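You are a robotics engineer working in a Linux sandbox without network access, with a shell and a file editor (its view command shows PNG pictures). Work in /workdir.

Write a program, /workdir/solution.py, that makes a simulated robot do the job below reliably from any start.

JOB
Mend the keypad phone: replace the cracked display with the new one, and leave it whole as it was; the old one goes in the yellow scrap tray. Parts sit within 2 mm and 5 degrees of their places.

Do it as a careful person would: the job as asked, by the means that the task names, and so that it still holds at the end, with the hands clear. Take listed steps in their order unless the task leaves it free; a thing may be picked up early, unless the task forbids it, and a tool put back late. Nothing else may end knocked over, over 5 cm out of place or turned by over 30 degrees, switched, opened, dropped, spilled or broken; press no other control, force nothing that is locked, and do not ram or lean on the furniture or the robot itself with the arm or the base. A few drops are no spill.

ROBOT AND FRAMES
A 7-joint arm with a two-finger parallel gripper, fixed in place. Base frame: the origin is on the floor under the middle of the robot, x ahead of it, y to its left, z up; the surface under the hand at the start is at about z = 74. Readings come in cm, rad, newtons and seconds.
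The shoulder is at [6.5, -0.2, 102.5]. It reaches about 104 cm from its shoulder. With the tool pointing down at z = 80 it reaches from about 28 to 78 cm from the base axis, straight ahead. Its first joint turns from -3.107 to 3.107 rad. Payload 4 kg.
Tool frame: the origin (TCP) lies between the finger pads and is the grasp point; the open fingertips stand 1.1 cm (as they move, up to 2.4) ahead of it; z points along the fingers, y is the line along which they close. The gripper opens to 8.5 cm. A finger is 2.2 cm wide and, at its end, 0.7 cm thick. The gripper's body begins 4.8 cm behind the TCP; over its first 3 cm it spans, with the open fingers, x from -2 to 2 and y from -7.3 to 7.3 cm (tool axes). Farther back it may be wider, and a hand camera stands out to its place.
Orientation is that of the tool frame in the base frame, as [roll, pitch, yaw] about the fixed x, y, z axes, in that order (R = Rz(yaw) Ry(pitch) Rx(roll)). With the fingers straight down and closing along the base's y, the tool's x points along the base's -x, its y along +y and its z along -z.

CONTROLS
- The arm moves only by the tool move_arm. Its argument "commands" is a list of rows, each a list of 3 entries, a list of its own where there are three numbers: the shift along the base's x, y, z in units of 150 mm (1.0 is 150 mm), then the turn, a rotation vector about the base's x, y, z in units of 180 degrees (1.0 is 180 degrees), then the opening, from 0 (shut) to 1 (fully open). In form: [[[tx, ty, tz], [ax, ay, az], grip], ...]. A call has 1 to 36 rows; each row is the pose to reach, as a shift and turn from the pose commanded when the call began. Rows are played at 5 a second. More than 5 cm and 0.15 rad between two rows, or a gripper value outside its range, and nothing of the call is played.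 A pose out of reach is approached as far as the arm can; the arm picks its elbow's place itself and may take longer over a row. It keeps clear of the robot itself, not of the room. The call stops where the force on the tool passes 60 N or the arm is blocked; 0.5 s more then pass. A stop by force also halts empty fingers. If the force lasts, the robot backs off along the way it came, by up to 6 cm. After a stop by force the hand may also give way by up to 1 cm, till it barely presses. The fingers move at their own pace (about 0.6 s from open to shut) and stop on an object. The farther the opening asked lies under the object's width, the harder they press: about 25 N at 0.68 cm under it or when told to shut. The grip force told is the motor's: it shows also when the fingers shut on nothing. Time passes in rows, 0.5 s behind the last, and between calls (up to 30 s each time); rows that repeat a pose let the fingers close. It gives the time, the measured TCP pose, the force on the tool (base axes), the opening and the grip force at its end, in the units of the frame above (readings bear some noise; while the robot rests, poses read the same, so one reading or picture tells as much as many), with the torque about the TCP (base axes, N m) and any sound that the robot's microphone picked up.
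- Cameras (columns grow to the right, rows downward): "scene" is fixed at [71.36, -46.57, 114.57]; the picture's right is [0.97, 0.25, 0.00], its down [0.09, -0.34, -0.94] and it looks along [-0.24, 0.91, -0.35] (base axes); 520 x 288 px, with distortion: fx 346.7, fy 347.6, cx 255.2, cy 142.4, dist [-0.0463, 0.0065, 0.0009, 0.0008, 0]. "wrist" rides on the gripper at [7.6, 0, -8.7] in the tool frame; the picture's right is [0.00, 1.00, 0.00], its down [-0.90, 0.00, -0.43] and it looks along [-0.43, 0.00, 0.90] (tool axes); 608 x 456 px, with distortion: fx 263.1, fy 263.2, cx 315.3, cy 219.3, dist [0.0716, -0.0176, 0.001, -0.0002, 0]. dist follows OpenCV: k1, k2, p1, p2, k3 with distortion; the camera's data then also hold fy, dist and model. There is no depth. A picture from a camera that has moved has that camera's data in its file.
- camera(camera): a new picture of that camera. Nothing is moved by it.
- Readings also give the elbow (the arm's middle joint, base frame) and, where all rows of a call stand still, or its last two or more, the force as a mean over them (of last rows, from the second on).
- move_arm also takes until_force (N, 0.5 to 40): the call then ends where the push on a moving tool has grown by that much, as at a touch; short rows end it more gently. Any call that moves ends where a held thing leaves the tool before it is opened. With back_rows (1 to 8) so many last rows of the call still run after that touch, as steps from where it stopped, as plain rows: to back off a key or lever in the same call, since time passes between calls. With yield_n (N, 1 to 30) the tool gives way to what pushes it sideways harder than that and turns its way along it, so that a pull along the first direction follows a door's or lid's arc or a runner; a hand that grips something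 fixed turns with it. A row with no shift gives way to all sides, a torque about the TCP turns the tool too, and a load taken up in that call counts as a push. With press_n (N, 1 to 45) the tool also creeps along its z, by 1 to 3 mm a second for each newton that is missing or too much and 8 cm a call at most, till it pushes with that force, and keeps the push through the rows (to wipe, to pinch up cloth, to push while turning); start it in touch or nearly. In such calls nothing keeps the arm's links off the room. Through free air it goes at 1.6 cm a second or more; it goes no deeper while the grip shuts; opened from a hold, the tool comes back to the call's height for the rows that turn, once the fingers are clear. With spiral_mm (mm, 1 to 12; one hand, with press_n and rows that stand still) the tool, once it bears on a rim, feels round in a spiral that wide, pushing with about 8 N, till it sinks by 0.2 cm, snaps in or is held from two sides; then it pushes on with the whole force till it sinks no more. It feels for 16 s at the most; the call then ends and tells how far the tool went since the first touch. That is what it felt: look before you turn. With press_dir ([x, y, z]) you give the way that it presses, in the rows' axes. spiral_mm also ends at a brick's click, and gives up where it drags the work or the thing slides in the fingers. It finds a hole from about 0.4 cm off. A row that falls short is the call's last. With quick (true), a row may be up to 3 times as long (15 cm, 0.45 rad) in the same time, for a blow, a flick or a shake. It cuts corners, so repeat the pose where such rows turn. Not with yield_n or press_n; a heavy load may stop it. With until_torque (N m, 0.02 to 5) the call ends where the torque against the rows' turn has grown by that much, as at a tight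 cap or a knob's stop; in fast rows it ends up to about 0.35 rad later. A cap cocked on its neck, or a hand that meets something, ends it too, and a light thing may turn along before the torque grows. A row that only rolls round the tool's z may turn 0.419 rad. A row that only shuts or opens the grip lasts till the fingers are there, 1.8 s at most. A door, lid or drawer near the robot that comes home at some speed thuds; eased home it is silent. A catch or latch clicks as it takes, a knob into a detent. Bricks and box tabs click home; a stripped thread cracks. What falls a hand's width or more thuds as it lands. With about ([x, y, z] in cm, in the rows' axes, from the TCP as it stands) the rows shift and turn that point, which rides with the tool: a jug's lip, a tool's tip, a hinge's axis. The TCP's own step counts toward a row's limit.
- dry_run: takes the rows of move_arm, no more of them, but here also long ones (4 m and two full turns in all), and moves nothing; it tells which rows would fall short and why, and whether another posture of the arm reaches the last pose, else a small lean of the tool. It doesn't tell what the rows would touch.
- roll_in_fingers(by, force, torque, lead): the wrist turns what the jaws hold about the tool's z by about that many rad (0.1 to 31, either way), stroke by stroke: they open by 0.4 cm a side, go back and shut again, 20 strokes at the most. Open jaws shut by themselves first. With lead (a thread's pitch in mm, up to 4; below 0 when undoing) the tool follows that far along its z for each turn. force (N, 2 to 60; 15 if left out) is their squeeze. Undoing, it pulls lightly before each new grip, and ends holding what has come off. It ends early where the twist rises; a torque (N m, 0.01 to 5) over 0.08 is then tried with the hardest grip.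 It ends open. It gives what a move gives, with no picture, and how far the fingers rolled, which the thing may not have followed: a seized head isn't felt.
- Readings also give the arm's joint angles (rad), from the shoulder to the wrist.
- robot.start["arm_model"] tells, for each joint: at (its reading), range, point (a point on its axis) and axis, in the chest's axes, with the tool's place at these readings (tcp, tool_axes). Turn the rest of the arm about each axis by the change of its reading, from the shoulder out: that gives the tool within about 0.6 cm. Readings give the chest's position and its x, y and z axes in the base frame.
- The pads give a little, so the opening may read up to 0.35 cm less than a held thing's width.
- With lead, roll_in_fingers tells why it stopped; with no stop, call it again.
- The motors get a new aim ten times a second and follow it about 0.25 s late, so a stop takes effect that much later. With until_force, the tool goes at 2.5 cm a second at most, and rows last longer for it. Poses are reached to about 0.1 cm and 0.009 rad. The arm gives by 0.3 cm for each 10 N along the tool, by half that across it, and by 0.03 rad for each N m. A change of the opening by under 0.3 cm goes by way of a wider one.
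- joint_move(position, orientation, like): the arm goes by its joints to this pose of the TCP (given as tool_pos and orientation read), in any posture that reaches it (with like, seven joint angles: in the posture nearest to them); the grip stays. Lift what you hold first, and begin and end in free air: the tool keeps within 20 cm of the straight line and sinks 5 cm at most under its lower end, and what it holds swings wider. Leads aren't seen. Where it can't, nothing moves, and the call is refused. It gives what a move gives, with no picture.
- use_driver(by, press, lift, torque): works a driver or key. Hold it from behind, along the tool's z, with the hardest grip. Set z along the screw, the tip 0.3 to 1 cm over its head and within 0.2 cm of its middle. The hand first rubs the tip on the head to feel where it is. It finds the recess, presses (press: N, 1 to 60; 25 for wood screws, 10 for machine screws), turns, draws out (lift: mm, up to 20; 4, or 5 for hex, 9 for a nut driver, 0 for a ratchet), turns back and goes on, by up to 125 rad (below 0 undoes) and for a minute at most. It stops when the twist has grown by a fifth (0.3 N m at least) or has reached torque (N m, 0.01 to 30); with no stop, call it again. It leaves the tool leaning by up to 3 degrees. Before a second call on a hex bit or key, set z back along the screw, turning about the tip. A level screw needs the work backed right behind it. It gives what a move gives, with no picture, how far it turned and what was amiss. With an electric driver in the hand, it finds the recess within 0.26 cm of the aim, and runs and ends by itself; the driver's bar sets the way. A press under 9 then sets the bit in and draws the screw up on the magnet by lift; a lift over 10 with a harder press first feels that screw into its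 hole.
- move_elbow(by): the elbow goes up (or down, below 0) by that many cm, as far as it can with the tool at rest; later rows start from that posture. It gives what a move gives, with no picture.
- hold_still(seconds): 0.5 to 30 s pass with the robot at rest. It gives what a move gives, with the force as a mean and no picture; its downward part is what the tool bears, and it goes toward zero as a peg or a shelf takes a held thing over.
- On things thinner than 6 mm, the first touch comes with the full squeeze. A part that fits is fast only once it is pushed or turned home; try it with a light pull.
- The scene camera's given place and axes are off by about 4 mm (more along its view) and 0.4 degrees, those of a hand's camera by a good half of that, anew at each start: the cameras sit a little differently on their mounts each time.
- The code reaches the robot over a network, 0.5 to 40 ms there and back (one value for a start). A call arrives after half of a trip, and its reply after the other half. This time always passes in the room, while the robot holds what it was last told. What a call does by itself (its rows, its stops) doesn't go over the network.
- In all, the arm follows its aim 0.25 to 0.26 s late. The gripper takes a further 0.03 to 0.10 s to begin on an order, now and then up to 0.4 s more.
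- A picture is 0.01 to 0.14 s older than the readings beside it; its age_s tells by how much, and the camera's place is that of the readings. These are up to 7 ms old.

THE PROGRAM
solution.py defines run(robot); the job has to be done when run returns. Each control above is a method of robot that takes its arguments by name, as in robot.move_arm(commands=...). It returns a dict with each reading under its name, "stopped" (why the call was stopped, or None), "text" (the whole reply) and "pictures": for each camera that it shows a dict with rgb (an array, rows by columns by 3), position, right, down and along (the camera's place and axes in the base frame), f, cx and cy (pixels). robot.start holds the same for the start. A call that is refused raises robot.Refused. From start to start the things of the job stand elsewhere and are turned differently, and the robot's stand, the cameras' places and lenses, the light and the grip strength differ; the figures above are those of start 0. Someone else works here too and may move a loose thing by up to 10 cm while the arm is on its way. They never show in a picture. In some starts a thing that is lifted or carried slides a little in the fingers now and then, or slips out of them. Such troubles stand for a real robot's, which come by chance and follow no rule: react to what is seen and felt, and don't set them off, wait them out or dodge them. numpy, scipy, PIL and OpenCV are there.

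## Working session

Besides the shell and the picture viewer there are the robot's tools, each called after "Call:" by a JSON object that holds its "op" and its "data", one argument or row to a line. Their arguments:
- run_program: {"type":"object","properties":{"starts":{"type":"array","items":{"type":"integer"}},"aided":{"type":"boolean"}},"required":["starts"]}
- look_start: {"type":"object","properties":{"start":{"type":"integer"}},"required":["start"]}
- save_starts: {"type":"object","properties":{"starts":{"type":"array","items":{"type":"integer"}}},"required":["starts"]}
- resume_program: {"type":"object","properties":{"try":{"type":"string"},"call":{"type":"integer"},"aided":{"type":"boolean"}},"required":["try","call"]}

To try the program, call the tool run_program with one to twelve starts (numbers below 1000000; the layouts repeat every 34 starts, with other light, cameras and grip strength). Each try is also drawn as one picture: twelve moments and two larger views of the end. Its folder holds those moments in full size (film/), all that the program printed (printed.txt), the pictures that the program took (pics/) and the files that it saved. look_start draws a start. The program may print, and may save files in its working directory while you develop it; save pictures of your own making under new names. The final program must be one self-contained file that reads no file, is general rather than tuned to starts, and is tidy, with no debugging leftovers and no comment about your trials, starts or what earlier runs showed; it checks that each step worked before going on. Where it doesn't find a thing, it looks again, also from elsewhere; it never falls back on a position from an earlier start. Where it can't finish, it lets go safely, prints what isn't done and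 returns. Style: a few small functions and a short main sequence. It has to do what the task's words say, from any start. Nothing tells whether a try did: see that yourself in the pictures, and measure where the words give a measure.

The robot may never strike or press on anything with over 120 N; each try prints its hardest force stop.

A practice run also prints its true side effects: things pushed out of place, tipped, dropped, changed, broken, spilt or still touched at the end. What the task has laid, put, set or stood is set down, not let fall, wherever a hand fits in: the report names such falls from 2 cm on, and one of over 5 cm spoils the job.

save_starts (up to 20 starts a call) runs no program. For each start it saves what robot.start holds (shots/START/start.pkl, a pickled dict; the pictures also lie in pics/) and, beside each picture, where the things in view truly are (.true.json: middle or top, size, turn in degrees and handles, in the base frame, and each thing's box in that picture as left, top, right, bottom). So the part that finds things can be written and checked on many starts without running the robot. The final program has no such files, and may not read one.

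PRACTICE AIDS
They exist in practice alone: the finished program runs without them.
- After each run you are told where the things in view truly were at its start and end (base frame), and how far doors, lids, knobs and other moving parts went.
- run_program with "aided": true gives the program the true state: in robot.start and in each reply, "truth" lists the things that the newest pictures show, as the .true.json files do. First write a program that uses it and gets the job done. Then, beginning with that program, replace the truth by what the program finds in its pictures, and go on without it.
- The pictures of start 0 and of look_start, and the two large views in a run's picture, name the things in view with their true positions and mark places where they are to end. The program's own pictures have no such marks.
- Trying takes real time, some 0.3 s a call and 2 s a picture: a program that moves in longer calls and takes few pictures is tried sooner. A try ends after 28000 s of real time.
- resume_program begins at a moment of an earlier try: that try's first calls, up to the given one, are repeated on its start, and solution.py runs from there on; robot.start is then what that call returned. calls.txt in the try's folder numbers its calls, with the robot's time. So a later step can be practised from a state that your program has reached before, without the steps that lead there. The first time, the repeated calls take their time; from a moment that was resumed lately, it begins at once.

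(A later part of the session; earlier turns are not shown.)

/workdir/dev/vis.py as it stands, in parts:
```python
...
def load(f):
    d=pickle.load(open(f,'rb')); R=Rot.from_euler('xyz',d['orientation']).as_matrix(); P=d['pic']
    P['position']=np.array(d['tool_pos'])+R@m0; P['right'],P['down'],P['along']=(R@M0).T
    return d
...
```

Call:
{"op": "run_program", "data": {
  "starts": [48,49,50,51,52,53,54,55],
  "aided": true
}}

```text
start 48: the program ran to its end; ended at 581 s after 479 calls; force stops 0; side effects: none; picture: runs/019_start48/film.png
truly, at the start (base frame, cm): new display middle [30.5, 56.2, 75.5], turned -44.0 degrees; phone keypad middle [38.3, 44.0, 78.1], turned -45.0 degrees; red front shell middle [40.3, 46.0, 77.9], turned -45.0 degrees; cracked display middle [42.0, 47.7, 78.0], turned -45.0 degrees; scrap top [67.9, 18.4, 74.4], turned -45.0 degrees; clamped keypad phone middle [40.2, 45.9, 76.0], turned -45.0 degrees; display rest middle [30.5, 56.2, 74.6], turned -44.0 degrees
truly, at the end (base frame, cm): new display middle [42.0, 47.7, 78.0], turned -45.0 degrees; phone keypad middle [38.3, 44.0, 78.1], turned -45.0 degrees; red front shell middle [40.3, 46.0, 77.9], turned -45.0 degrees; cracked display middle [67.8, 18.3, 74.6], turned -45.0 degrees; scrap top [67.9, 18.4, 74.4], turned -45.0 degrees; clamped keypad phone middle [40.2, 45.9, 76.0], turned -45.0 degrees; display rest middle [30.5, 56.2, 74.6], turned -44.0 degrees; repair leaflet middle [72.1, 48.4, 87.3], turned -42.0 degrees; purple test plug middle [15.5, 59.9, 74.5], turned 45.0 degrees; blue test plug middle [12.5, 57.9, 74.6], turned 45.0 degrees; yellow test plug middle [10.4, 55.1, 74.6], turned 45.0 degrees; test speaker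 middle [17.0, 72.8, 78.5], turned -45.0 degrees; yellow scrap tray middle [67.9, 18.4, 75.2], turned -45.0 degrees
Mishap: injected
Mishap: the hand was stopped in row 3: the held thing left the tool
The phone is mended.

start 49: the program ran to its end; ended at 1328 s after 442 calls; force stops 0; side effects: none; picture: runs/019_start49/film.png
truly, at the start (base frame, cm): new display middle [20.6, 63.9, 75.5], turned -68.0 degrees; phone keypad middle [27.7, 47.5, 78.1], turned -45.0 degrees; red front shell middle [29.7, 49.5, 77.9], turned -45.0 degrees; cracked display middle [31.4, 51.2, 78.0], turned -45.0 degrees; scrap top [57.3, 21.9, 74.4], turned -45.0 degrees; yellow scrap tray middle [57.3, 21.9, 75.2], turned -45.0 degrees; repair leaflet middle [62.8, 50.5, 87.3], turned -42.0 degrees; clamped keypad phone middle [29.6, 49.4, 76.0], turned -45.0 degrees
truly, at the end (base frame, cm): new display middle [20.6, 63.9, 75.5], turned -68.0 degrees; phone keypad middle [27.7, 47.5, 78.1], turned -45.0 degrees; display retainer middle [31.4, 51.2, 77.9], turned -45.0 degrees; red front shell middle [32.3, 46.0, 77.9], turned 131.0 degrees; cracked display middle [31.4, 51.2, 78.0], turned -45.0 degrees; scrap top [57.3, 21.9, 74.4], turned -45.0 degrees; yellow scrap tray middle [57.3, 21.9, 75.2], turned -45.0 degrees; repair leaflet middle [62.8, 50.5, 87.3], turned -42.0 degrees; clamped keypad phone middle [29.6, 49.4, 76.0], turned -45.0 degrees
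Mishap: injected
Mishap: the front shell was not found
Mishap: the front shell was not found
Mishap: the front shell was not found
Mishap: the front shell was not found
Mishap: the front shell was not found
Mishap: the front shell was not found
Mishap: the front shell was not found
Not done: take off the front shell; take off the retainer; put the cracked display in the tray; put in the new display; clip on the retainer; clip on the front shell

start 50: the program ran to its end; ended at 2429 s after 1063 calls; force stops 0; side effects: none; picture: runs/019_start50/film.png
truly, at the start (base frame, cm): new display middle [21.7, 69.5, 75.5], turned -18.0 degrees; phone keypad middle [31.2, 58.1, 78.1], turned -45.0 degrees; red front shell middle [33.2, 60.1, 77.9], turned -45.0 degrees; cracked display middle [34.9, 61.8, 78.0], turned -45.0 degrees; scrap top [60.8, 32.5, 74.4], turned -45.0 degrees; yellow test plug middle [3.3, 69.2, 74.6], turned 45.0 degrees
truly, at the end (base frame, cm): new display middle [34.9, 61.8, 78.0], turned -45.0 degrees; phone keypad middle [31.2, 58.1, 78.1], turned -45.0 degrees; display retainer middle [34.9, 61.8, 77.9], turned -45.0 degrees; red front shell middle [38.6, 53.6, 74.6], turned 138.0 degrees; cracked display middle [60.8, 32.3, 74.6], turned -45.0 degrees; scrap top [60.8, 32.5, 74.4], turned -45.0 degrees; yellow scrap tray middle [60.8, 32.5, 75.2], turned -45.0 degrees; repair leaflet middle [60.3, 65.7, 87.3], turned -36.0 degrees
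Mishap: injected
Mishap: injected
Mishap: injected
Mishap: the retainer has moved
Mishap: injected
Mishap: the front shell was not found
Mishap: the front shell was not found
Mishap: the front shell was not found
Mishap: the front shell was not found
Mishap: the front shell was not found
Mishap: the front shell was not found
Mishap: the front shell was not found
Not done: clip on the front shell

start 51: the program ran to its end; ended at 674 s after 546 calls; force stops 0; side effects: none; picture: runs/019_start51/film.png
truly, at the start (base frame, cm): new display middle [31.4, 64.2, 75.5], turned -9.0 degrees; phone keypad middle [38.3, 51.1, 78.1], turned -45.0 degrees; red front shell middle [40.3, 53.0, 77.9], turned -45.0 degrees; cracked display middle [42.0, 54.7, 78.0], turned -45.0 degrees; scrap top [67.9, 25.5, 74.4], turned -45.0 degrees; yellow test plug middle [10.4, 62.2, 74.6], turned 45.0 degrees; blue test plug middle [12.5, 65.0, 74.6], turned 45.0 degrees; purple test plug middle [15.5, 67.0, 74.5], turned 45.0 degrees; test speaker middle [17.0, 79.9, 78.5], turned -45.0 degrees
truly, at the end (base frame, cm): new display middle [42.0, 54.8, 78.0], turned -45.0 degrees; phone keypad middle [38.3, 51.1, 78.1], turned -45.0 degrees; red front shell middle [40.3, 53.0, 77.9], turned -45.0 degrees; cracked display middle [65.8, 27.7, 74.6], turned -47.0 degrees; scrap top [67.9, 25.5, 74.4], turned -45.0 degrees; clamped keypad phone middle [40.2, 53.0, 76.0], turned -45.0 degrees; display rest middle [31.3, 64.2, 74.6], turned -10.0 degrees; repair leaflet middle [63.2, 63.6, 87.3], turned -48.0 degrees; purple test plug middle [15.5, 67.0, 74.5], turned 45.0 degrees; blue test plug middle [12.5, 65.0, 74.6], turned 45.0 degrees;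 yellow test plug middle [10.4, 62.2, 74.6], turned 45.0 degrees; test speaker middle [17.0, 79.9, 78.5], turned -45.0 degrees; yellow scrap tray middle [67.9, 25.5, 75.2], turned -45.0 degrees
Mishap: injected
Mishap: injected
Mishap: the hand was stopped in row 3: the held thing left the tool
Mishap: injected
Mishap: the new display has moved
Mishap: injected
The phone is mended.

start 52: the program ran to its end; ended at 721 s after 476 calls; force stops 0; side effects: none; picture: runs/019_start52/film.png
truly, at the start (base frame, cm): new display middle [38.0, 80.2, 75.5], turned -59.0 degrees; phone keypad middle [38.3, 58.1, 78.1], turned -45.0 degrees; red front shell middle [40.3, 60.1, 77.9], turned -45.0 degrees; cracked display middle [42.0, 61.8, 78.0], turned -45.0 degrees; scrap top [67.9, 32.5, 74.4], turned -45.0 degrees; yellow scrap tray middle [67.9, 32.5, 75.2], turned -45.0 degrees; clamped keypad phone middle [40.2, 60.0, 76.0], turned -45.0 degrees
truly, at the end (base frame, cm): new display middle [39.0, 69.1, 74.2], turned 139.0 degrees; phone keypad middle [38.3, 58.1, 78.1], turned -45.0 degrees; display retainer middle [48.7, 46.2, 74.3], turned -45.0 degrees; red front shell middle [43.9, 51.9, 74.6], turned -44.0 degrees; cracked display middle [67.7, 32.5, 74.6], turned -45.0 degrees; scrap top [67.8, 32.5, 74.4], turned -45.0 degrees; display rest middle [38.0, 80.2, 74.6], turned -59.0 degrees; test speaker middle [17.0, 87.0, 78.5], turned -45.0 degrees; clamped keypad phone middle [40.2, 60.0, 76.0], turned -45.0 degrees; stock carton of wick middle [52.2, 97.0, 78.2], turned -47.0 degrees; stock carton of fuses middle [47.6, 101.6, 77.3], turned -41.0 degrees; stock carton of swabs middle [42.9, 106.3, 79.2], turned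 -44.0 degrees; bench multimeter middle [14.5, 104.3, 78.2], turned -45.0 degrees; stock carton of gaskets middle [38.2, 111.0, 78.6], turned -48.0 degrees; stock carton of screws middle [33.6, 115.6, 77.7], turned -43.0 degrees; repair leaflet middle [68.0, 67.4, 87.3], turned -45.0 degrees
Mishap: injected
Mishap: injected
Mishap: injected
Mishap: a pose is out of reach
Mishap: a pose is out of reach
Mishap: a pose is out of reach
Mishap: a pose is out of reach
Mishap: a pose is out of reach
Mishap: a pose is out of reach
Mishap: a pose is out of reach
Not done: put in the new display; clip on the retainer; clip on the front shell

start 53: the program ran to its end; ended at 584 s after 470 calls; force stops 0; side effects: none; picture: runs/019_start53/film.png
truly, at the start (base frame, cm): new display middle [17.6, 61.5, 75.5], turned -22.0 degrees; phone keypad middle [31.2, 51.1, 78.1], turned -45.0 degrees; red front shell middle [33.2, 53.0, 77.9], turned -45.0 degrees; cracked display middle [34.9, 54.7, 78.0], turned -45.0 degrees; scrap top [60.8, 25.5, 74.4], turned -45.0 degrees; yellow test plug middle [3.3, 62.2, 74.6], turned 45.0 degrees; blue test plug middle [5.4, 65.0, 74.6], turned 45.0 degrees
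truly, at the end (base frame, cm): new display middle [34.9, 54.7, 78.0], turned -45.0 degrees; phone keypad middle [31.2, 51.1, 78.1], turned -45.0 degrees; red front shell middle [33.2, 53.0, 77.9], turned -45.0 degrees; cracked display middle [60.7, 25.5, 74.6], turned -45.0 degrees; scrap top [60.9, 25.5, 74.4], turned -45.0 degrees; clamped keypad phone middle [33.2, 53.0, 76.0], turned -45.0 degrees; display rest middle [17.6, 61.5, 74.6], turned -22.0 degrees; repair leaflet middle [60.0, 61.2, 87.3], turned -44.0 degrees; purple test plug middle [8.4, 67.0, 74.5], turned 45.0 degrees; blue test plug middle [5.4, 65.0, 74.6], turned 45.0 degrees; yellow test plug middle [3.3, 62.2, 74.6], turned 45.0 degrees; test speaker middle [9.9, 79.9, 78.5], turned -45.0 degrees; stock carton of wick middle [45.2, 89.9, 78.2], turned -47.0 degrees; yellow scrap tray middle [60.9, 25.5, 75.2], turned -45.0 degrees; stock carton of fuses middle [40.5, 94.5, 77.3], turned -41.0 degrees
Mishap: injected
Mishap: injected
The phone is mended.

start 54: the program ran to its end; ended at 447 s after 367 calls; force stops 0; side effects: none; picture: runs/019_start54/film.png
truly, at the start (base frame, cm): new display middle [17.7, 53.9, 75.5], turned -17.0 degrees; phone keypad middle [31.2, 44.0, 78.1], turned -45.0 degrees; red front shell middle [33.2, 46.0, 77.9], turned -45.0 degrees; cracked display middle [34.9, 47.7, 78.0], turned -45.0 degrees; scrap top [60.8, 18.4, 74.4], turned -45.0 degrees; clamped keypad phone middle [33.2, 45.9, 76.0], turned -45.0 degrees; display rest middle [17.7, 53.9, 74.6], turned -17.0 degrees; purple test plug middle [8.4, 59.9, 74.5], turned 45.0 degrees; yellow test plug middle [3.3, 55.1, 74.6], turned 45.0 degrees; blue test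 plug middle [5.4, 57.9, 74.6], turned 45.0 degrees; test speaker middle [9.9, 72.8, 78.5], turned -45.0 degrees; repair leaflet middle [56.1, 55.7, 87.3], turned -54.0 degrees
truly, at the end (base frame, cm): new display middle [34.9, 47.6, 78.0], turned -45.0 degrees; phone keypad middle [31.2, 44.0, 78.1], turned -45.0 degrees; display retainer middle [34.9, 47.7, 77.9], turned -45.0 degrees; red front shell middle [33.2, 46.0, 77.9], turned -45.0 degrees; cracked display middle [60.9, 18.3, 74.6], turned -45.0 degrees; scrap top [60.8, 18.4, 74.4], turned -45.0 degrees; clamped keypad phone middle [33.2, 45.9, 76.0], turned -45.0 degrees; display rest middle [17.7, 53.9, 74.6], turned -17.0 degrees; repair leaflet middle [56.1, 55.7, 87.3], turned -54.0 degrees; purple test plug middle [8.4, 59.9, 74.5], turned 45.0 degrees; blue test plug middle [5.4, 57.9, 74.6], turned 45.0 degrees; yellow test plug middle [3.3, 55.1, 74.6], turned 45.0 degrees; test speaker middle [9.9, 72.8, 78.5], turned -45.0 degrees; stock carton of wick middle [45.2, 82.8, 78.2], turned -47.0 degrees; yellow scrap tray middle [60.8, 18.4, 75.2], turned -45.0 degrees; stock carton of fuses middle [40.5, 87.5, 77.3], turned -41.0 degrees
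Mishap: injected
The phone is mended.

start 55: the program ran to its end; ended at 724 s after 595 calls; force stops 0; side effects: none; picture: runs/019_start55/film.png
truly, at the start (base frame, cm): new display middle [19.8, 65.2, 75.5], turned -34.0 degrees; phone keypad middle [34.8, 61.7, 78.1], turned -45.0 degrees; red front shell middle [36.8, 63.6, 77.9], turned -45.0 degrees; cracked display middle [38.5, 65.3, 78.0], turned -45.0 degrees; scrap top [64.3, 36.1, 74.4], turned -45.0 degrees; display rest middle [19.8, 65.2, 74.6], turned -34.0 degrees; yellow test plug middle [6.8, 72.8, 74.6], turned 45.0 degrees; blue test plug middle [9.0, 75.6, 74.6], turned 45.0 degrees; purple test plug middle [11.9, 77.6, 74.5], turned 45.0 degrees; clamped keypad phone middle [36.7, 63.6, 76.0], turned -45.0 degrees
truly, at the end (base frame, cm): new display middle [38.4, 65.4, 78.0], turned -45.0 degrees; phone keypad middle [34.8, 61.7, 78.1], turned -45.0 degrees; red front shell middle [36.8, 63.7, 77.9], turned -45.0 degrees; cracked display middle [61.2, 38.0, 74.6], turned -56.0 degrees; scrap top [64.3, 36.1, 74.4], turned -45.0 degrees; clamped keypad phone middle [36.7, 63.6, 76.0], turned -45.0 degrees; display rest middle [19.8, 65.2, 74.6], turned -34.0 degrees; repair leaflet middle [63.0, 67.4, 87.3], turned -49.0 degrees; purple test plug middle [11.9, 77.6, 74.5], turned 45.0 degrees; blue test plug middle [9.0, 75.6, 74.6], turned 45.0 degrees; yellow test plug middle [6.8, 72.8, 74.6], turned 45.0 degrees; test speaker middle [13.4, 90.5, 78.5], turned -45.0 degrees; stock carton of wick middle [48.7, 100.5, 78.2], turned -47.0 degrees; yellow scrap tray middle [64.3, 36.1, 75.2], turned -45.0 degrees; stock carton of fuses middle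 [44.0, 105.2, 77.3], turned -41.0 degrees
Mishap: injected
Mishap: injected
Mishap: the fingers did not get down beside the cracked display
Mishap: the fingers did not get down beside the cracked display
Mishap: the fingers did not get down beside the cracked display
Mishap: the hand was stopped in row 11: the held thing left the tool
Mishap: injected
Mishap: injected
The phone is mended.
```

```bash
cd /workdir; python dev/ev.py 019 | grep -v "sight phone\|was not found" | cut -c1-150 | head -90; grep -h gripped runs/019_start48/log.txt
```

```text
== 019_start48 The phone is mended. 480
  #211 INJECT retainer [ 7.5 -2. ] -> [ 7.6 -2.2 0.3] yaw 1.00 tilt 0
  #232 pick retainer lean 0.00 grip 3
  #247 MISHAP row 3: the held thing left the tool
  #267 pick retainer lean 0.00 grip 3
  #317 held retainer 0.87 [0.04 0.3 0.03] [-3.3 1. -0.6] rel [0.24 2.59 4.9 ] [-3.3 1. -0.4] ERR [-0.01 0.29 -0.01] yaw -0.5 tilt 0
  #317 REGRIP
   ppss {'score': '0.53', 'calibration': 0.87, 'stays': 0.51, 'top': '73.99', 'held': 0.82}
== 019_start49 Not done: take off the front shell; take off the retainer; put the cracked display in the tray; put in the new display; clip on the ret
  #74 INJECT front shell [ 1.3 -0.5] -> [ 4. -0.7 4. ] yaw -4.00 tilt 85
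   #74 MOVED red front shell [32.1, 46.2, 78.0] [32.3, 46.0, 77.9] -49.0 131.0 90
   p {'score': '0.51', 'calibration': 0.86, 'stays': 0.8, 'top': '73.98'}
== 019_start50 Not done: clip on the front shell 1064
  #101 INJECT retainer [ 7.5 -2. ] -> [ 7.4 -1.8 0.3] yaw 1.00 tilt 0
  #140 INJECT cracked display [12.8 1.6] -> [12.8 1.6 0.2] yaw 0.00 tilt 0
  #240 pick retainer lean 0.00 grip 3
  #290 INJECT retainer [3.6 0.3] -> [ 6. -0.5 1.3] yaw 0.00 tilt 30
  #310 pick retainer lean 0.00 grip 3
   #344 MOVED display retainer [38.0, 49.6, 74.3] [31.7, 45.3, 74.3] -45.0 -45.0 0
  #348 MISHAP the retainer has moved
  #370 pick retainer lean 0.00 grip 1
  #492 INJECT front shell [ 2.6 -1. ] -> [ 5.1 -0.9 3.9] yaw 180.00 tilt 94
   #493 MOVED red front shell [36.3, 55.7, 78.0] [38.6, 53.6, 74.6] 135.0 138.0 180
  #512 sight front shell 17 39 0.40 rel [ 8.44 -0.92 -0.22] [-28.1 4. 2.9] ERR [ 0.01 -0.14 -0.23] yaw -181.4 tilt 180
   #682 ['the forearm leant on something, up to 12 N']
   #684 ['the forearm leant on something, up to 11 N']
  #748 sight front shell 17 39 0.45 rel [ 8.4 -0.66 0. ] [-20.4 -3.3 1.8] ERR [-0.02 0.11 -0.01] yaw -180.9 tilt 180
  #872 sight front shell 17 39 0.41 rel [ 8.19 -0.62 0.24] [-0.9 36. 3. ] ERR [-0.24 0.15 0.23] yaw -180.1 tilt 180
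  #952 sight front shell 17 39 0.42 rel [ 8.19 -0.67 0.14] [-1.2 33.9 2.9] ERR [-0.24 0.11 0.12] yaw -180.3 tilt 180
  #1029 sight front shell 17 39 0.41 rel [ 8.19 -0.71 -0.22] [-1.2 26.8 2.9] ERR [-0.22 0.07 -0.23] yaw -180.4 tilt 180
   pps {'score': '0.56', 'calibration': 0.85, 'stays': 0.05, 'top': '73.99', 'held': 0.85}
== 019_start51 The phone is mended. 547
  #138 INJECT cracked display [35.8 0.3] -> [35.9 0.2 0.6] yaw -2.00 tilt 0
  #185 INJECT new display [-2.9 2.2] -> [-6.3 1.8 1. ] yaw 3.00 tilt 29
  #205 pick new display lean 0.08 grip 3
  #219 MISHAP row 3: the held thing left the tool
  #239 pick new display lean 0.00 grip 5
  #257 INJECT new display [4.5 2.8] -> [7.1 4.1 0.2] yaw 1.00 tilt 0
  #277 pick new display lean 0.00 grip 3
  #286 MISHAP the new display has moved
  #301 pick new display lean 0.00 grip 4
  #395 INJECT retainer [1. 1.8] -> [1.3 1.8 4.5] yaw -2.00 tilt 1
  #403 OFF retainer [ 1.36 -0.58 0.54] [ 0. 0. -2.06]
   ppss {'score': '0.51', 'calibration': 0.85, 'stays': 0.26, 'top': '73.99', 'held': 0.85}
== 019_start52 Not done: put in the new display; clip on the retainer; clip on the front shell 477
  #81 INJECT front shell [ 8.8 -3.2] -> [ 8.8 -3.2 0.6] yaw -1.00 tilt 0
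  #117 INJECT retainer [ 6.1 -0.1] -> [ 6. -0. 1.6] yaw 1.00 tilt 6
   #150 MOVED display retainer [44.5, 55.8, 75.6] [44.3, 55.9, 75.8] -44.0 -43.0 7
   #150 MOVED red front shell [44.2, 51.6, 74.6] [43.9, 51.9, 74.6] -46.0 -44.0 0
  #240 INJECT new display [-3.1 4.4] -> [-7.3 5.4 0.2] yaw 184.00 tilt 180
   #273 ['out of reach, approached as far as the arm can: row 8 (row 8: joint 4 at its end (1 is at the shoulder); short by 0.5 cm and 0.017 rad)']
  #273 MISHAP a pose is out of reach
   #306 ['out of reach, approached as far as the arm can: row 8 (row 8: joint 4 at its end (1 is at the shoulder); short by 0.6 cm and 0.035 rad)']
  #306 MISHAP a pose is out of reach
   #340 ['out of reach, approached as far as the arm can: row 8 (row 8: joint 4 at its end (1 is at the shoulder); short by 0.5 cm and 0.017 rad)']
  #340 MISHAP a pose is out of reach
   #373 ['out of reach, approached as far as the arm can: row 8 (row 8: joint 4 at its end (1 is at the shoulder); short by 0.5 cm and 0.017 rad)']
  #373 MISHAP a pose is out of reach
   #407 ['out of reach, approached as far as the arm can: row 8 (row 8: joint 4 at its end (1 is at the shoulder); short by 0.4 cm and 0.017 rad)']
  #407 MISHAP a pose is out of reach
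   #440 ['out of reach, approached as far as the arm can: row 8 (row 8: joint 4 at its end (1 is at the shoulder); short by 0.5 cm and 0.017 rad)']
  #440 MISHAP a pose is out of reach
   #473 ['out of reach, approached as far as the arm can: row 8 (row 8: joint 4 at its end (1 is at the shoulder); short by 0.5 cm and 0.017 rad)']
  #473 MISHAP a pose is out of reach
   pp {'score': '0.53', 'calibration': 0.88, 'stays': 0.63, 'top': '73.98'}
== 019_start53 The phone is mended. 471
  #81 INJECT front shell [ 2.5 -0.9] -> [ 3.4 -1. 3.4] yaw -13.00 tilt 39
  #342 INJECT front shell [ 8.2 -3. ] -> [ 8.1 -2.8 0.6] yaw 0.00 tilt 0
  #362 pick front shell lean 0.00 grip 3
   ppss {'score': '0.56', 'calibration': 0.84, 'stays': 0.4, 'top': '74.00', 'held': 0.79}
== 019_start54 The phone is mended. 368
  #82 INJECT front shell [18.5 -6.8] -> [18.5 -6.9 0.6] yaw 1.00 tilt 0
   ppss {'score': '0.55', 'calibration': 0.86, 'stays': 0.52, 'top': '73.97', 'held': 0.77}
== 019_start55 The phone is mended. 596
  #99 INJECT retainer [ 6.5 -1.4] -> [ 6.7 -1.4 1.2] yaw 7.00 tilt 21
  #119 pick retainer lean 0.00 grip 3
  #170 INJECT cracked display [3.3 2.2] -> [8.6 2.4 0.2] yaw 3.00 tilt 0
  #197 MISHAP the fingers did not get down beside the cracked display
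  #212 pick cracked display lean 0.00 grip 1
  #229 MISHAP the fingers did not get down beside the cracked display
  #244 pick cracked display lean 0.04 grip 2
  #251 MISHAP the fingers did not get down beside the cracked display
  #266 pick cracked display lean 0.00 grip 3
  #279 MISHAP row 11: the held thing left the tool
  #446 INJECT front shell [ 5.4 -2. ] -> [ 5.9 -1.9 1.6] yaw 0.00 tilt 27
  #466 pick front shell lean 0.00 grip 3
  #479 INJECT front shell [ 5.7 -2. ] -> [ 6.3 -2.1 1.6] yaw -2.00 tilt 22
  #499 pick front shell lean 0.00 grip 3
  #540 held front shell 0.79 [ 0.05 -0.02 -0.26] [ 0.4 -0.7 -0.1] rel [-0.09 -0.03 4.73] [ 0.5 -0.6 -0.1] ERR [-0.01 -0.03 0.02] yaw -0.2 tilt 0
   ppss {'score': '0.53', 'calibration': 0.87, 'stays': 0.58, 'top': '73.99', 'held': 0.79}
#60 gripped 5.06 22.10 [-0.7  -0.32 -0.07] [-0.   -0.02  0.02]
#92 gripped 4.16 21.10 [-0.58 -0.14  0.18] [-0.   -0.08  0.04]
#126 gripped 3.60 22.50 [ 0.81 -0.57  0.41] [-0.03  0.02  0.01]
#161 gripped 3.60 22.30 [-0.11  0.1   0.38] [-0.   -0.    0.03]
#205 gripped 4.13 22.40 [ 0.04 -0.   -0.15] [-0.03  0.02 -0.04]
#245 gripped 5.16 22.20 [ 0.34 -0.42 -0.01] [-0.02  0.06  0.02]
#278 gripped 5.14 21.70 [-0.3  -0.36  0.15] [ 0.06  0.02 -0.01]
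#312 gripped 4.12 22.70 [ 0.24 -0.01 -0.05] [ 0.04 -0.05  0.04]
#349 gripped 4.16 22.30 [0.56 0.08 0.58] [-0.    0.05  0.05]
#423 gripped 5.03 22.90 [-0.03  0.07  0.02] [-0.01 -0.05  0.07]
```

```bash
cd /workdir; sed -n '/^24[3-9] /p' runs/019_start48/moves.txt | cut -c1-150; echo; sed -n '/^21[5-9] /p;/^220 /p' runs/019_start51/moves.txt | cut -c1-150; echo; sed -n '/^27[5-9] /p;/^280 /p' runs/019_start55/moves.txt | cut -c1-150; echo; sed -n '/^6\(7[89]\|8[0-5]\) /p' runs/019_start50/moves.txt | cut -c1-170; echo; sed -n '/^27[0-3] /p' runs/019_start52/moves.txt | cut -c1-130; grep -h "^#\(18[0-9]\|19[0-9]\) " runs/019_start55/log.txt | cut -c1-150;  sed -n '/^19[3-8] /p' runs/019_start55/moves.txt | cut -c1-130
```

```text
243 293.9 [ 7.49 -2.15  0.35] [-0.1 -0.2 91.2] F [ 0.2 -0.2  0.1] gap 6.22 [44.05 39.15 76.18] 
244 295.2 [ 7.52 -2.06  0.38] [-0.1 -0.2 91.2] F [-0.2 -0.3  0.2] gap 6.22 [44.14 39.19 76.21] 
245 297.1 [ 7.53 -2.06  0.15] [-0.1 -0.3 91.1] F [ 0.5 -0.1 -0. ] gap 5.16 [44.14 39.19 76.2 ] 
246 298.8 [ 7.59 -2.04  1.4 ] [-0.1 -0.2 91.2] F [ 0.5  0.8 -0.6] gap 5.16 [44.2  39.16 77.45] 
247 300.4 [ 7.6  -2.16  4.81] [-0.2  0.2 91.2] F [1.  0.7 0.1] gap 4.2 [44.13 39.07 81.03] ['stopped in row 3: the held thing left the tool; the comma
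248 301.9 [ 7.6  -2.16  4.98] [-0.2  0.2 91.2] F [ 0.2  0.  -0.3] gap 5.21 [44.13 39.07 81.02] 
249 303.0 [ 7.57 -2.17  7.05] [-0.1  0.2 91.1] F [ 0.3  0.1 -0.7] gap 5.21 [44.11 39.08 83.09] 

215 276.7 [-6.23  1.85  0.98] [-19.9 -20.7  91.7] F [-1.9  1.1  2.2] gap 4.61 [36.47 59.37 76.92] 
216 278.0 [-6.16  1.9   1.03] [-19.9 -20.7  91.7] F [-1.2 -0.6  1.1] gap 4.61 [36.55 59.35 76.97] 
217 279.8 [-6.22  1.8   2.12] [-19.8 -20.7  91.7] F [ 1.  -0.1  0.3] gap 4.61 [36.44 59.32 78.06] 
218 280.9 [-6.21  1.83  5.38] [-19.8 -20.7  91.7] F [-0.6  0.2 -0. ] gap 4.61 [36.47 59.33 81.32] 
219 281.9 [-2.85  2.25  5.08] [-16.9 -17.6  91.2] F [3.6 2.4 0.9] gap 3.59 [39.2  57.21 81.2 ] ['stopped in row 3: the held thing left the tool; the c
220 284.1 [-2.86  2.26  5.16] [-16.9 -17.5  91.2] F [-0.2  0.  -0.2] gap 4.62 [39.24 57.19 81.15] 

275 338.9 [8.6  2.44 0.02] [ 0.  -0.  92.6] F [0.2 0.5 2.1] gap 4.59 [44.56 59.26 76.17] 
276 340.2 [8.6  2.44 0.03] [ 0.  -0.  92.6] F [0.  0.  0.8] gap 4.59 [44.56 59.26 76.18] 
277 341.9 [8.6  2.44 1.27] [ 0.  -0.  92.6] F [ 0.3 -0.3  0.3] gap 4.59 [44.56 59.26 77.42] 
278 343.1 [8.53 2.4  5.02] [ 0.  -0.  92.6] F [-0.2  0.1  0.3] gap 4.59 [44.48 59.29 81.17] 
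279 345.9 [37.35  0.22  4.78] [-0.4  0.2 89.9] F [ 1.1 -1.4  0.8] gap 3.63 [63.3  37.36 81.07] ['stopped in row 11: the held thing left the tool; the 
280 347.4 [36.94  0.24  4.93] [-0.3  0.3 90. ] F [ 0.2 -0.2  0.3] gap 4.58 [63.03 37.66 81.09] 

678 1164.2 [10.58  0.29  7.36] [-0.1 -0.1 35.6] F [-0.6  0.2 -0.6] gap 8.52 [40.87 52.82 82.44] 
679 1165.1 [10.56  0.3   7.35] [-0.  -0.2 35.6] F [ 0.1  0.  -0.1] gap 8.52 [40.86 52.84 82.43] 
681 1180.7 [-12.34 -10.93  20.24] [37.4  0.6  1.5] F [-1.3 -0.1  0. ] gap 8.52 [16.3  60.68 95.09] 
682 1181.6 [-12.19 -10.8   20.25] [37.5  0.4  1.2] F [-0.2 -0.   0.2] gap 8.52 [16.49 60.67 95.1 ] ['the forearm leant on something, up to 12 N']
684 1183.2 [-6.78 -4.61 21.27] [14.1  0.3  1.5] F [-0.4 -0.4 -0.9] gap 8.52 [24.97 61.48 96.31] ['the forearm leant on something, up to 11 N']
685 1184.1 [-6.78 -4.61 21.3 ] [14.2  0.3  1.5] F [-0.2  0.1  0.4] gap 8.52 [24.97 61.48 96.34] 

270 359.8 [-12.     0.91  20.39] [14.4  0.1  1.9] F [-0.3  0.5 -0.4] gap 8.52 [32.29 69.07 95.42] 
271 360.7 [-12.     0.91  20.38] [14.4  0.1  1.9] F [ 0.   0.1 -0. ] gap 8.52 [32.29 69.07 95.41] 
273 369.5 [-19.58   9.12   9.14] [ 52.3 -14.6 -25.1] F [ 0.6 -0.2  0.2] gap 8.52 [32.12 80.2  83.76] ['out of reach, approached as
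#184 sight cracked display 17 16 1.00 rel [ 8.57  2.4  -0.05] [0.  0.  2.7] ERR [-0.03  0.04 -0.07] yaw -0.4 tilt 0
#190 sight cracked display 17 1 1.00 rel [ 8.58  2.38 -0.05] [0.  0.  2.6] ERR [-0.02  0.03 -0.07] yaw -0.5 tilt 0
#190 pick cracked display lean 0.00 grip 0
#196 stays cracked display 1.00 rel [ 8.59  2.33 -0.05] [0.  0.  2.4] ERR [-0.02 -0.02 -0.07] yaw -0.6 tilt 0
#197 MISHAP the fingers did not get down beside the cracked display
193 239.3 [8.57 2.43 1.47] [-0.   0.3  2.4] F [ 0.3  0.4 -0.3] gap 4.66 [44.54 59.27 77.61] 
194 240.9 [8.59 2.33 0.8 ] [0.1 0.  2.7] F [ 0.5 -0.   0.8] gap 4.66 [44.47 59.19 76.94] 
195 241.8 [8.59 2.33 0.8 ] [0.1 0.  2.7] F [-0.1  0.  -0.5] gap 4.66 [44.47 59.19 76.94] 
197 243.0 [8.6  2.34 0.8 ] [0.1 0.1 2.8] F [-0.5 -0.1  0.4] gap 4.66 [44.49 59.19 76.94] ["stopped in row 3: the force on the tool
198 244.5 [8.56 2.34 0.93] [0.1 0.  2.7] F [ 1.3  0.2 -0.7] gap 5.62 [44.46 59.22 76.89] 
```

```bash
cd /workdir; grep -h "gripper_force" runs/00[5-9]*/printed.txt runs/01[01]*/printed.txt 2>/dev/null | sort | uniq -c | sort -rn | head -5; for d in runs/019*; do echo $d $(grep -h gripped $d/log.txt | awk '{print $4}' | head -4); done; head -3 runs/019_start48/calls.txt | cut -c1-200
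```

```text
runs/019_start48 22.10 21.10 22.50 22.30
runs/019_start49 38.80
runs/019_start50 32.10 30.10 30.40 32.40
runs/019_start51 20.10 18.80 19.80 19.40
runs/019_start52 36.60 36.90 36.30 37.10
runs/019_start53 29.60 30.20 27.90 28.30
runs/019_start54 18.90 19.00 19.50 19.50
runs/019_start55 26.70 26.80 30.00 26.50
1 0.0 s camera
2 0.0 s camera
3 1.0 s move_arm
```

```bash
cd /workdir; ls runs/019_start50/film; sed -n '676,686p' runs/019_start50/calls.txt; grep -c "forearm\|upper arm\|elbow" runs/01[2-9]*/log.txt | grep -v ":0"
```

```text
00_0s.png
01_60s.png
02_112s.png
03_227s.png
04_352s.png
05_595s.png
06_744s.png
07_1058s.png
08_1312s.png
09_1819s.png
10_2131s.png
11_2429s.png
676 1162.8 s move_arm
677 1162.8 s camera
678 1164.2 s move_arm
679 1165.1 s move_arm
680 1165.2 s camera
681 1180.7 s move_arm
682 1181.6 s move_arm
683 1181.6 s camera
684 1183.2 s move_arm
685 1184.1 s move_arm
686 1184.1 s camera
runs/019_start50/log.txt:2
```

View /workdir/runs/019_start50/film.png

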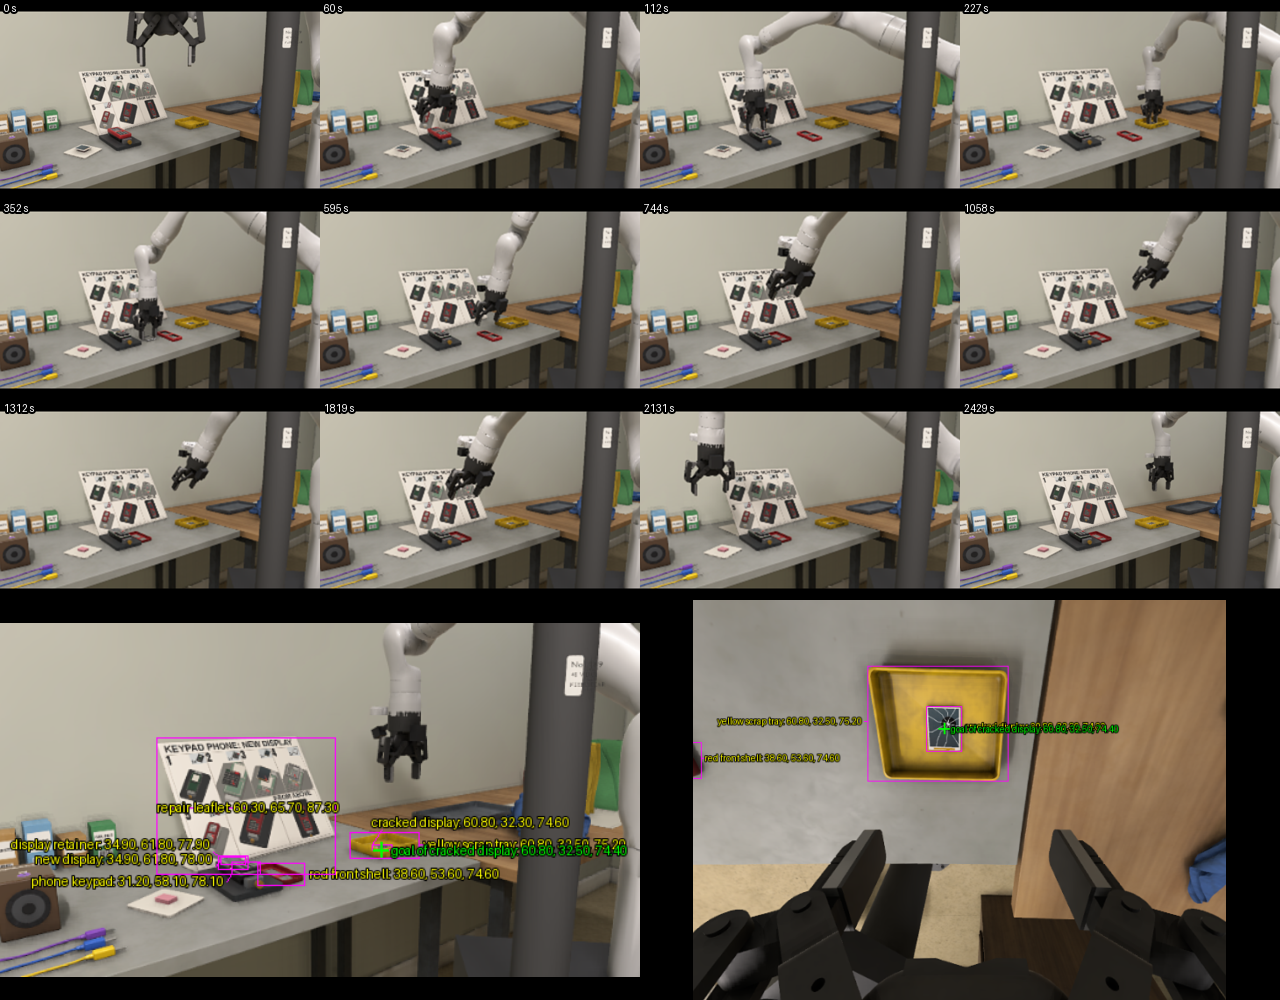

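```bash
cd /workdir; ls runs/019_start50/pics | head -5; python - <<'EOF'
import pickle,numpy as np,cv2
ims=[]
for s in range(34):
    d=pickle.load(open('shots/%d/start.pkl'%s,'rb')); p=d['pictures']['scene']
    im=cv2.resize(np.ascontiguousarray(p['rgb'][...,::-1]),(260,144),interpolation=cv2.INTER_AREA)
    cv2.putText(im,'%d %s'%(s,np.round(p['position']).astype(int)),(2,12),0,.4,(0,0,255)); ims.append(im)
ims.append(np.zeros_like(im))
cv2.imwrite('pics/a.png',np.vstack([np.hstack(ims[k:k+5]) for k in range(0,35,5)]))
EOF
grep -c "sight new display 27" runs/01[4578]*/log.txt | grep -v ":0"
```

```text
000_scene.json
000_scene.png
000_wrist.json
000_wrist.png
001_scene.json
runs/014_start31/log.txt:1
runs/015_start10/log.txt:1
runs/015_start11/log.txt:3
runs/015_start16/log.txt:1
runs/015_start17/log.txt:1
runs/018_start45/log.txt:42
```

View /workdir/pics/a.png

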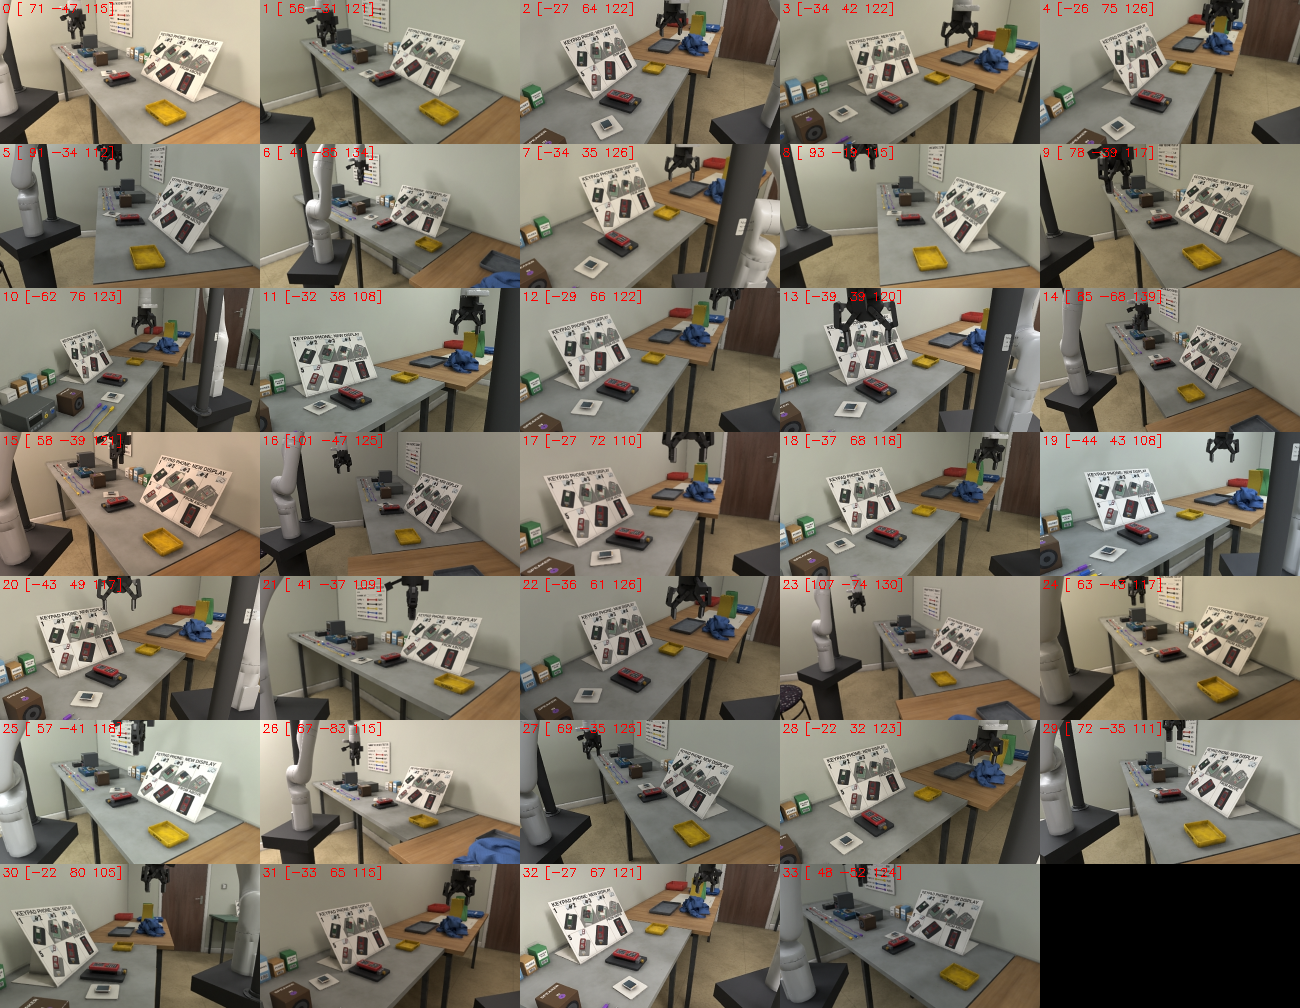

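```bash
cd /workdir; python - <<'EOF'
import pickle,numpy as np,cv2
ims=[]
for s in (10,7,8,5,13,20):
    d=pickle.load(open('shots/%d/start.pkl'%s,'rb')); p=d['pictures']['scene']
    im=np.ascontiguousarray(p['rgb'][...,::-1]).copy()
    R=np.c_[p['right'],p['down'],p['along']]
    for (x,y),c in (((-10,10),(0,0,255)),((-10,15),(0,255,0)),((-5,15),(255,0,0)),((-5,10),(0,255,255)),((0,15),(255,0,255)),((6.5,0),(255,255,255))):
        for z in range(80,130,5):
            q=R.T@(np.array([x,y,z])-p['position'])
            if q[2]>5:
                uv=cv2.projectPoints(q[None],np.zeros(3),np.zeros(3),np.array([[p['f'],0,p['cx']],[0,p['f'],p['cy']],[0,0,1]]),np.array(p.get('dist',[0]*5),float))[0].ravel()
                if abs(uv).max()<2000: cv2.circle(im,(int(uv[0]),int(uv[1])),2,c,-1)
    ims.append(im)
cv2.imwrite('pics/a.png',np.vstack([np.hstack(ims[k:k+2]) for k in range(0,6,2)]))
print(d['arm_model'] if 0 else [k for k in d])
EOF
```

```text
['stopped', 'text', 'time_s', 'tool_pos', 'orientation', 'contact_force', 'ft_torque', 'finger_gap', 'gripper_force', 'joint angles', 'elbow', 'chest position', 'chest axes', 'pictures', 'arm_model']
```

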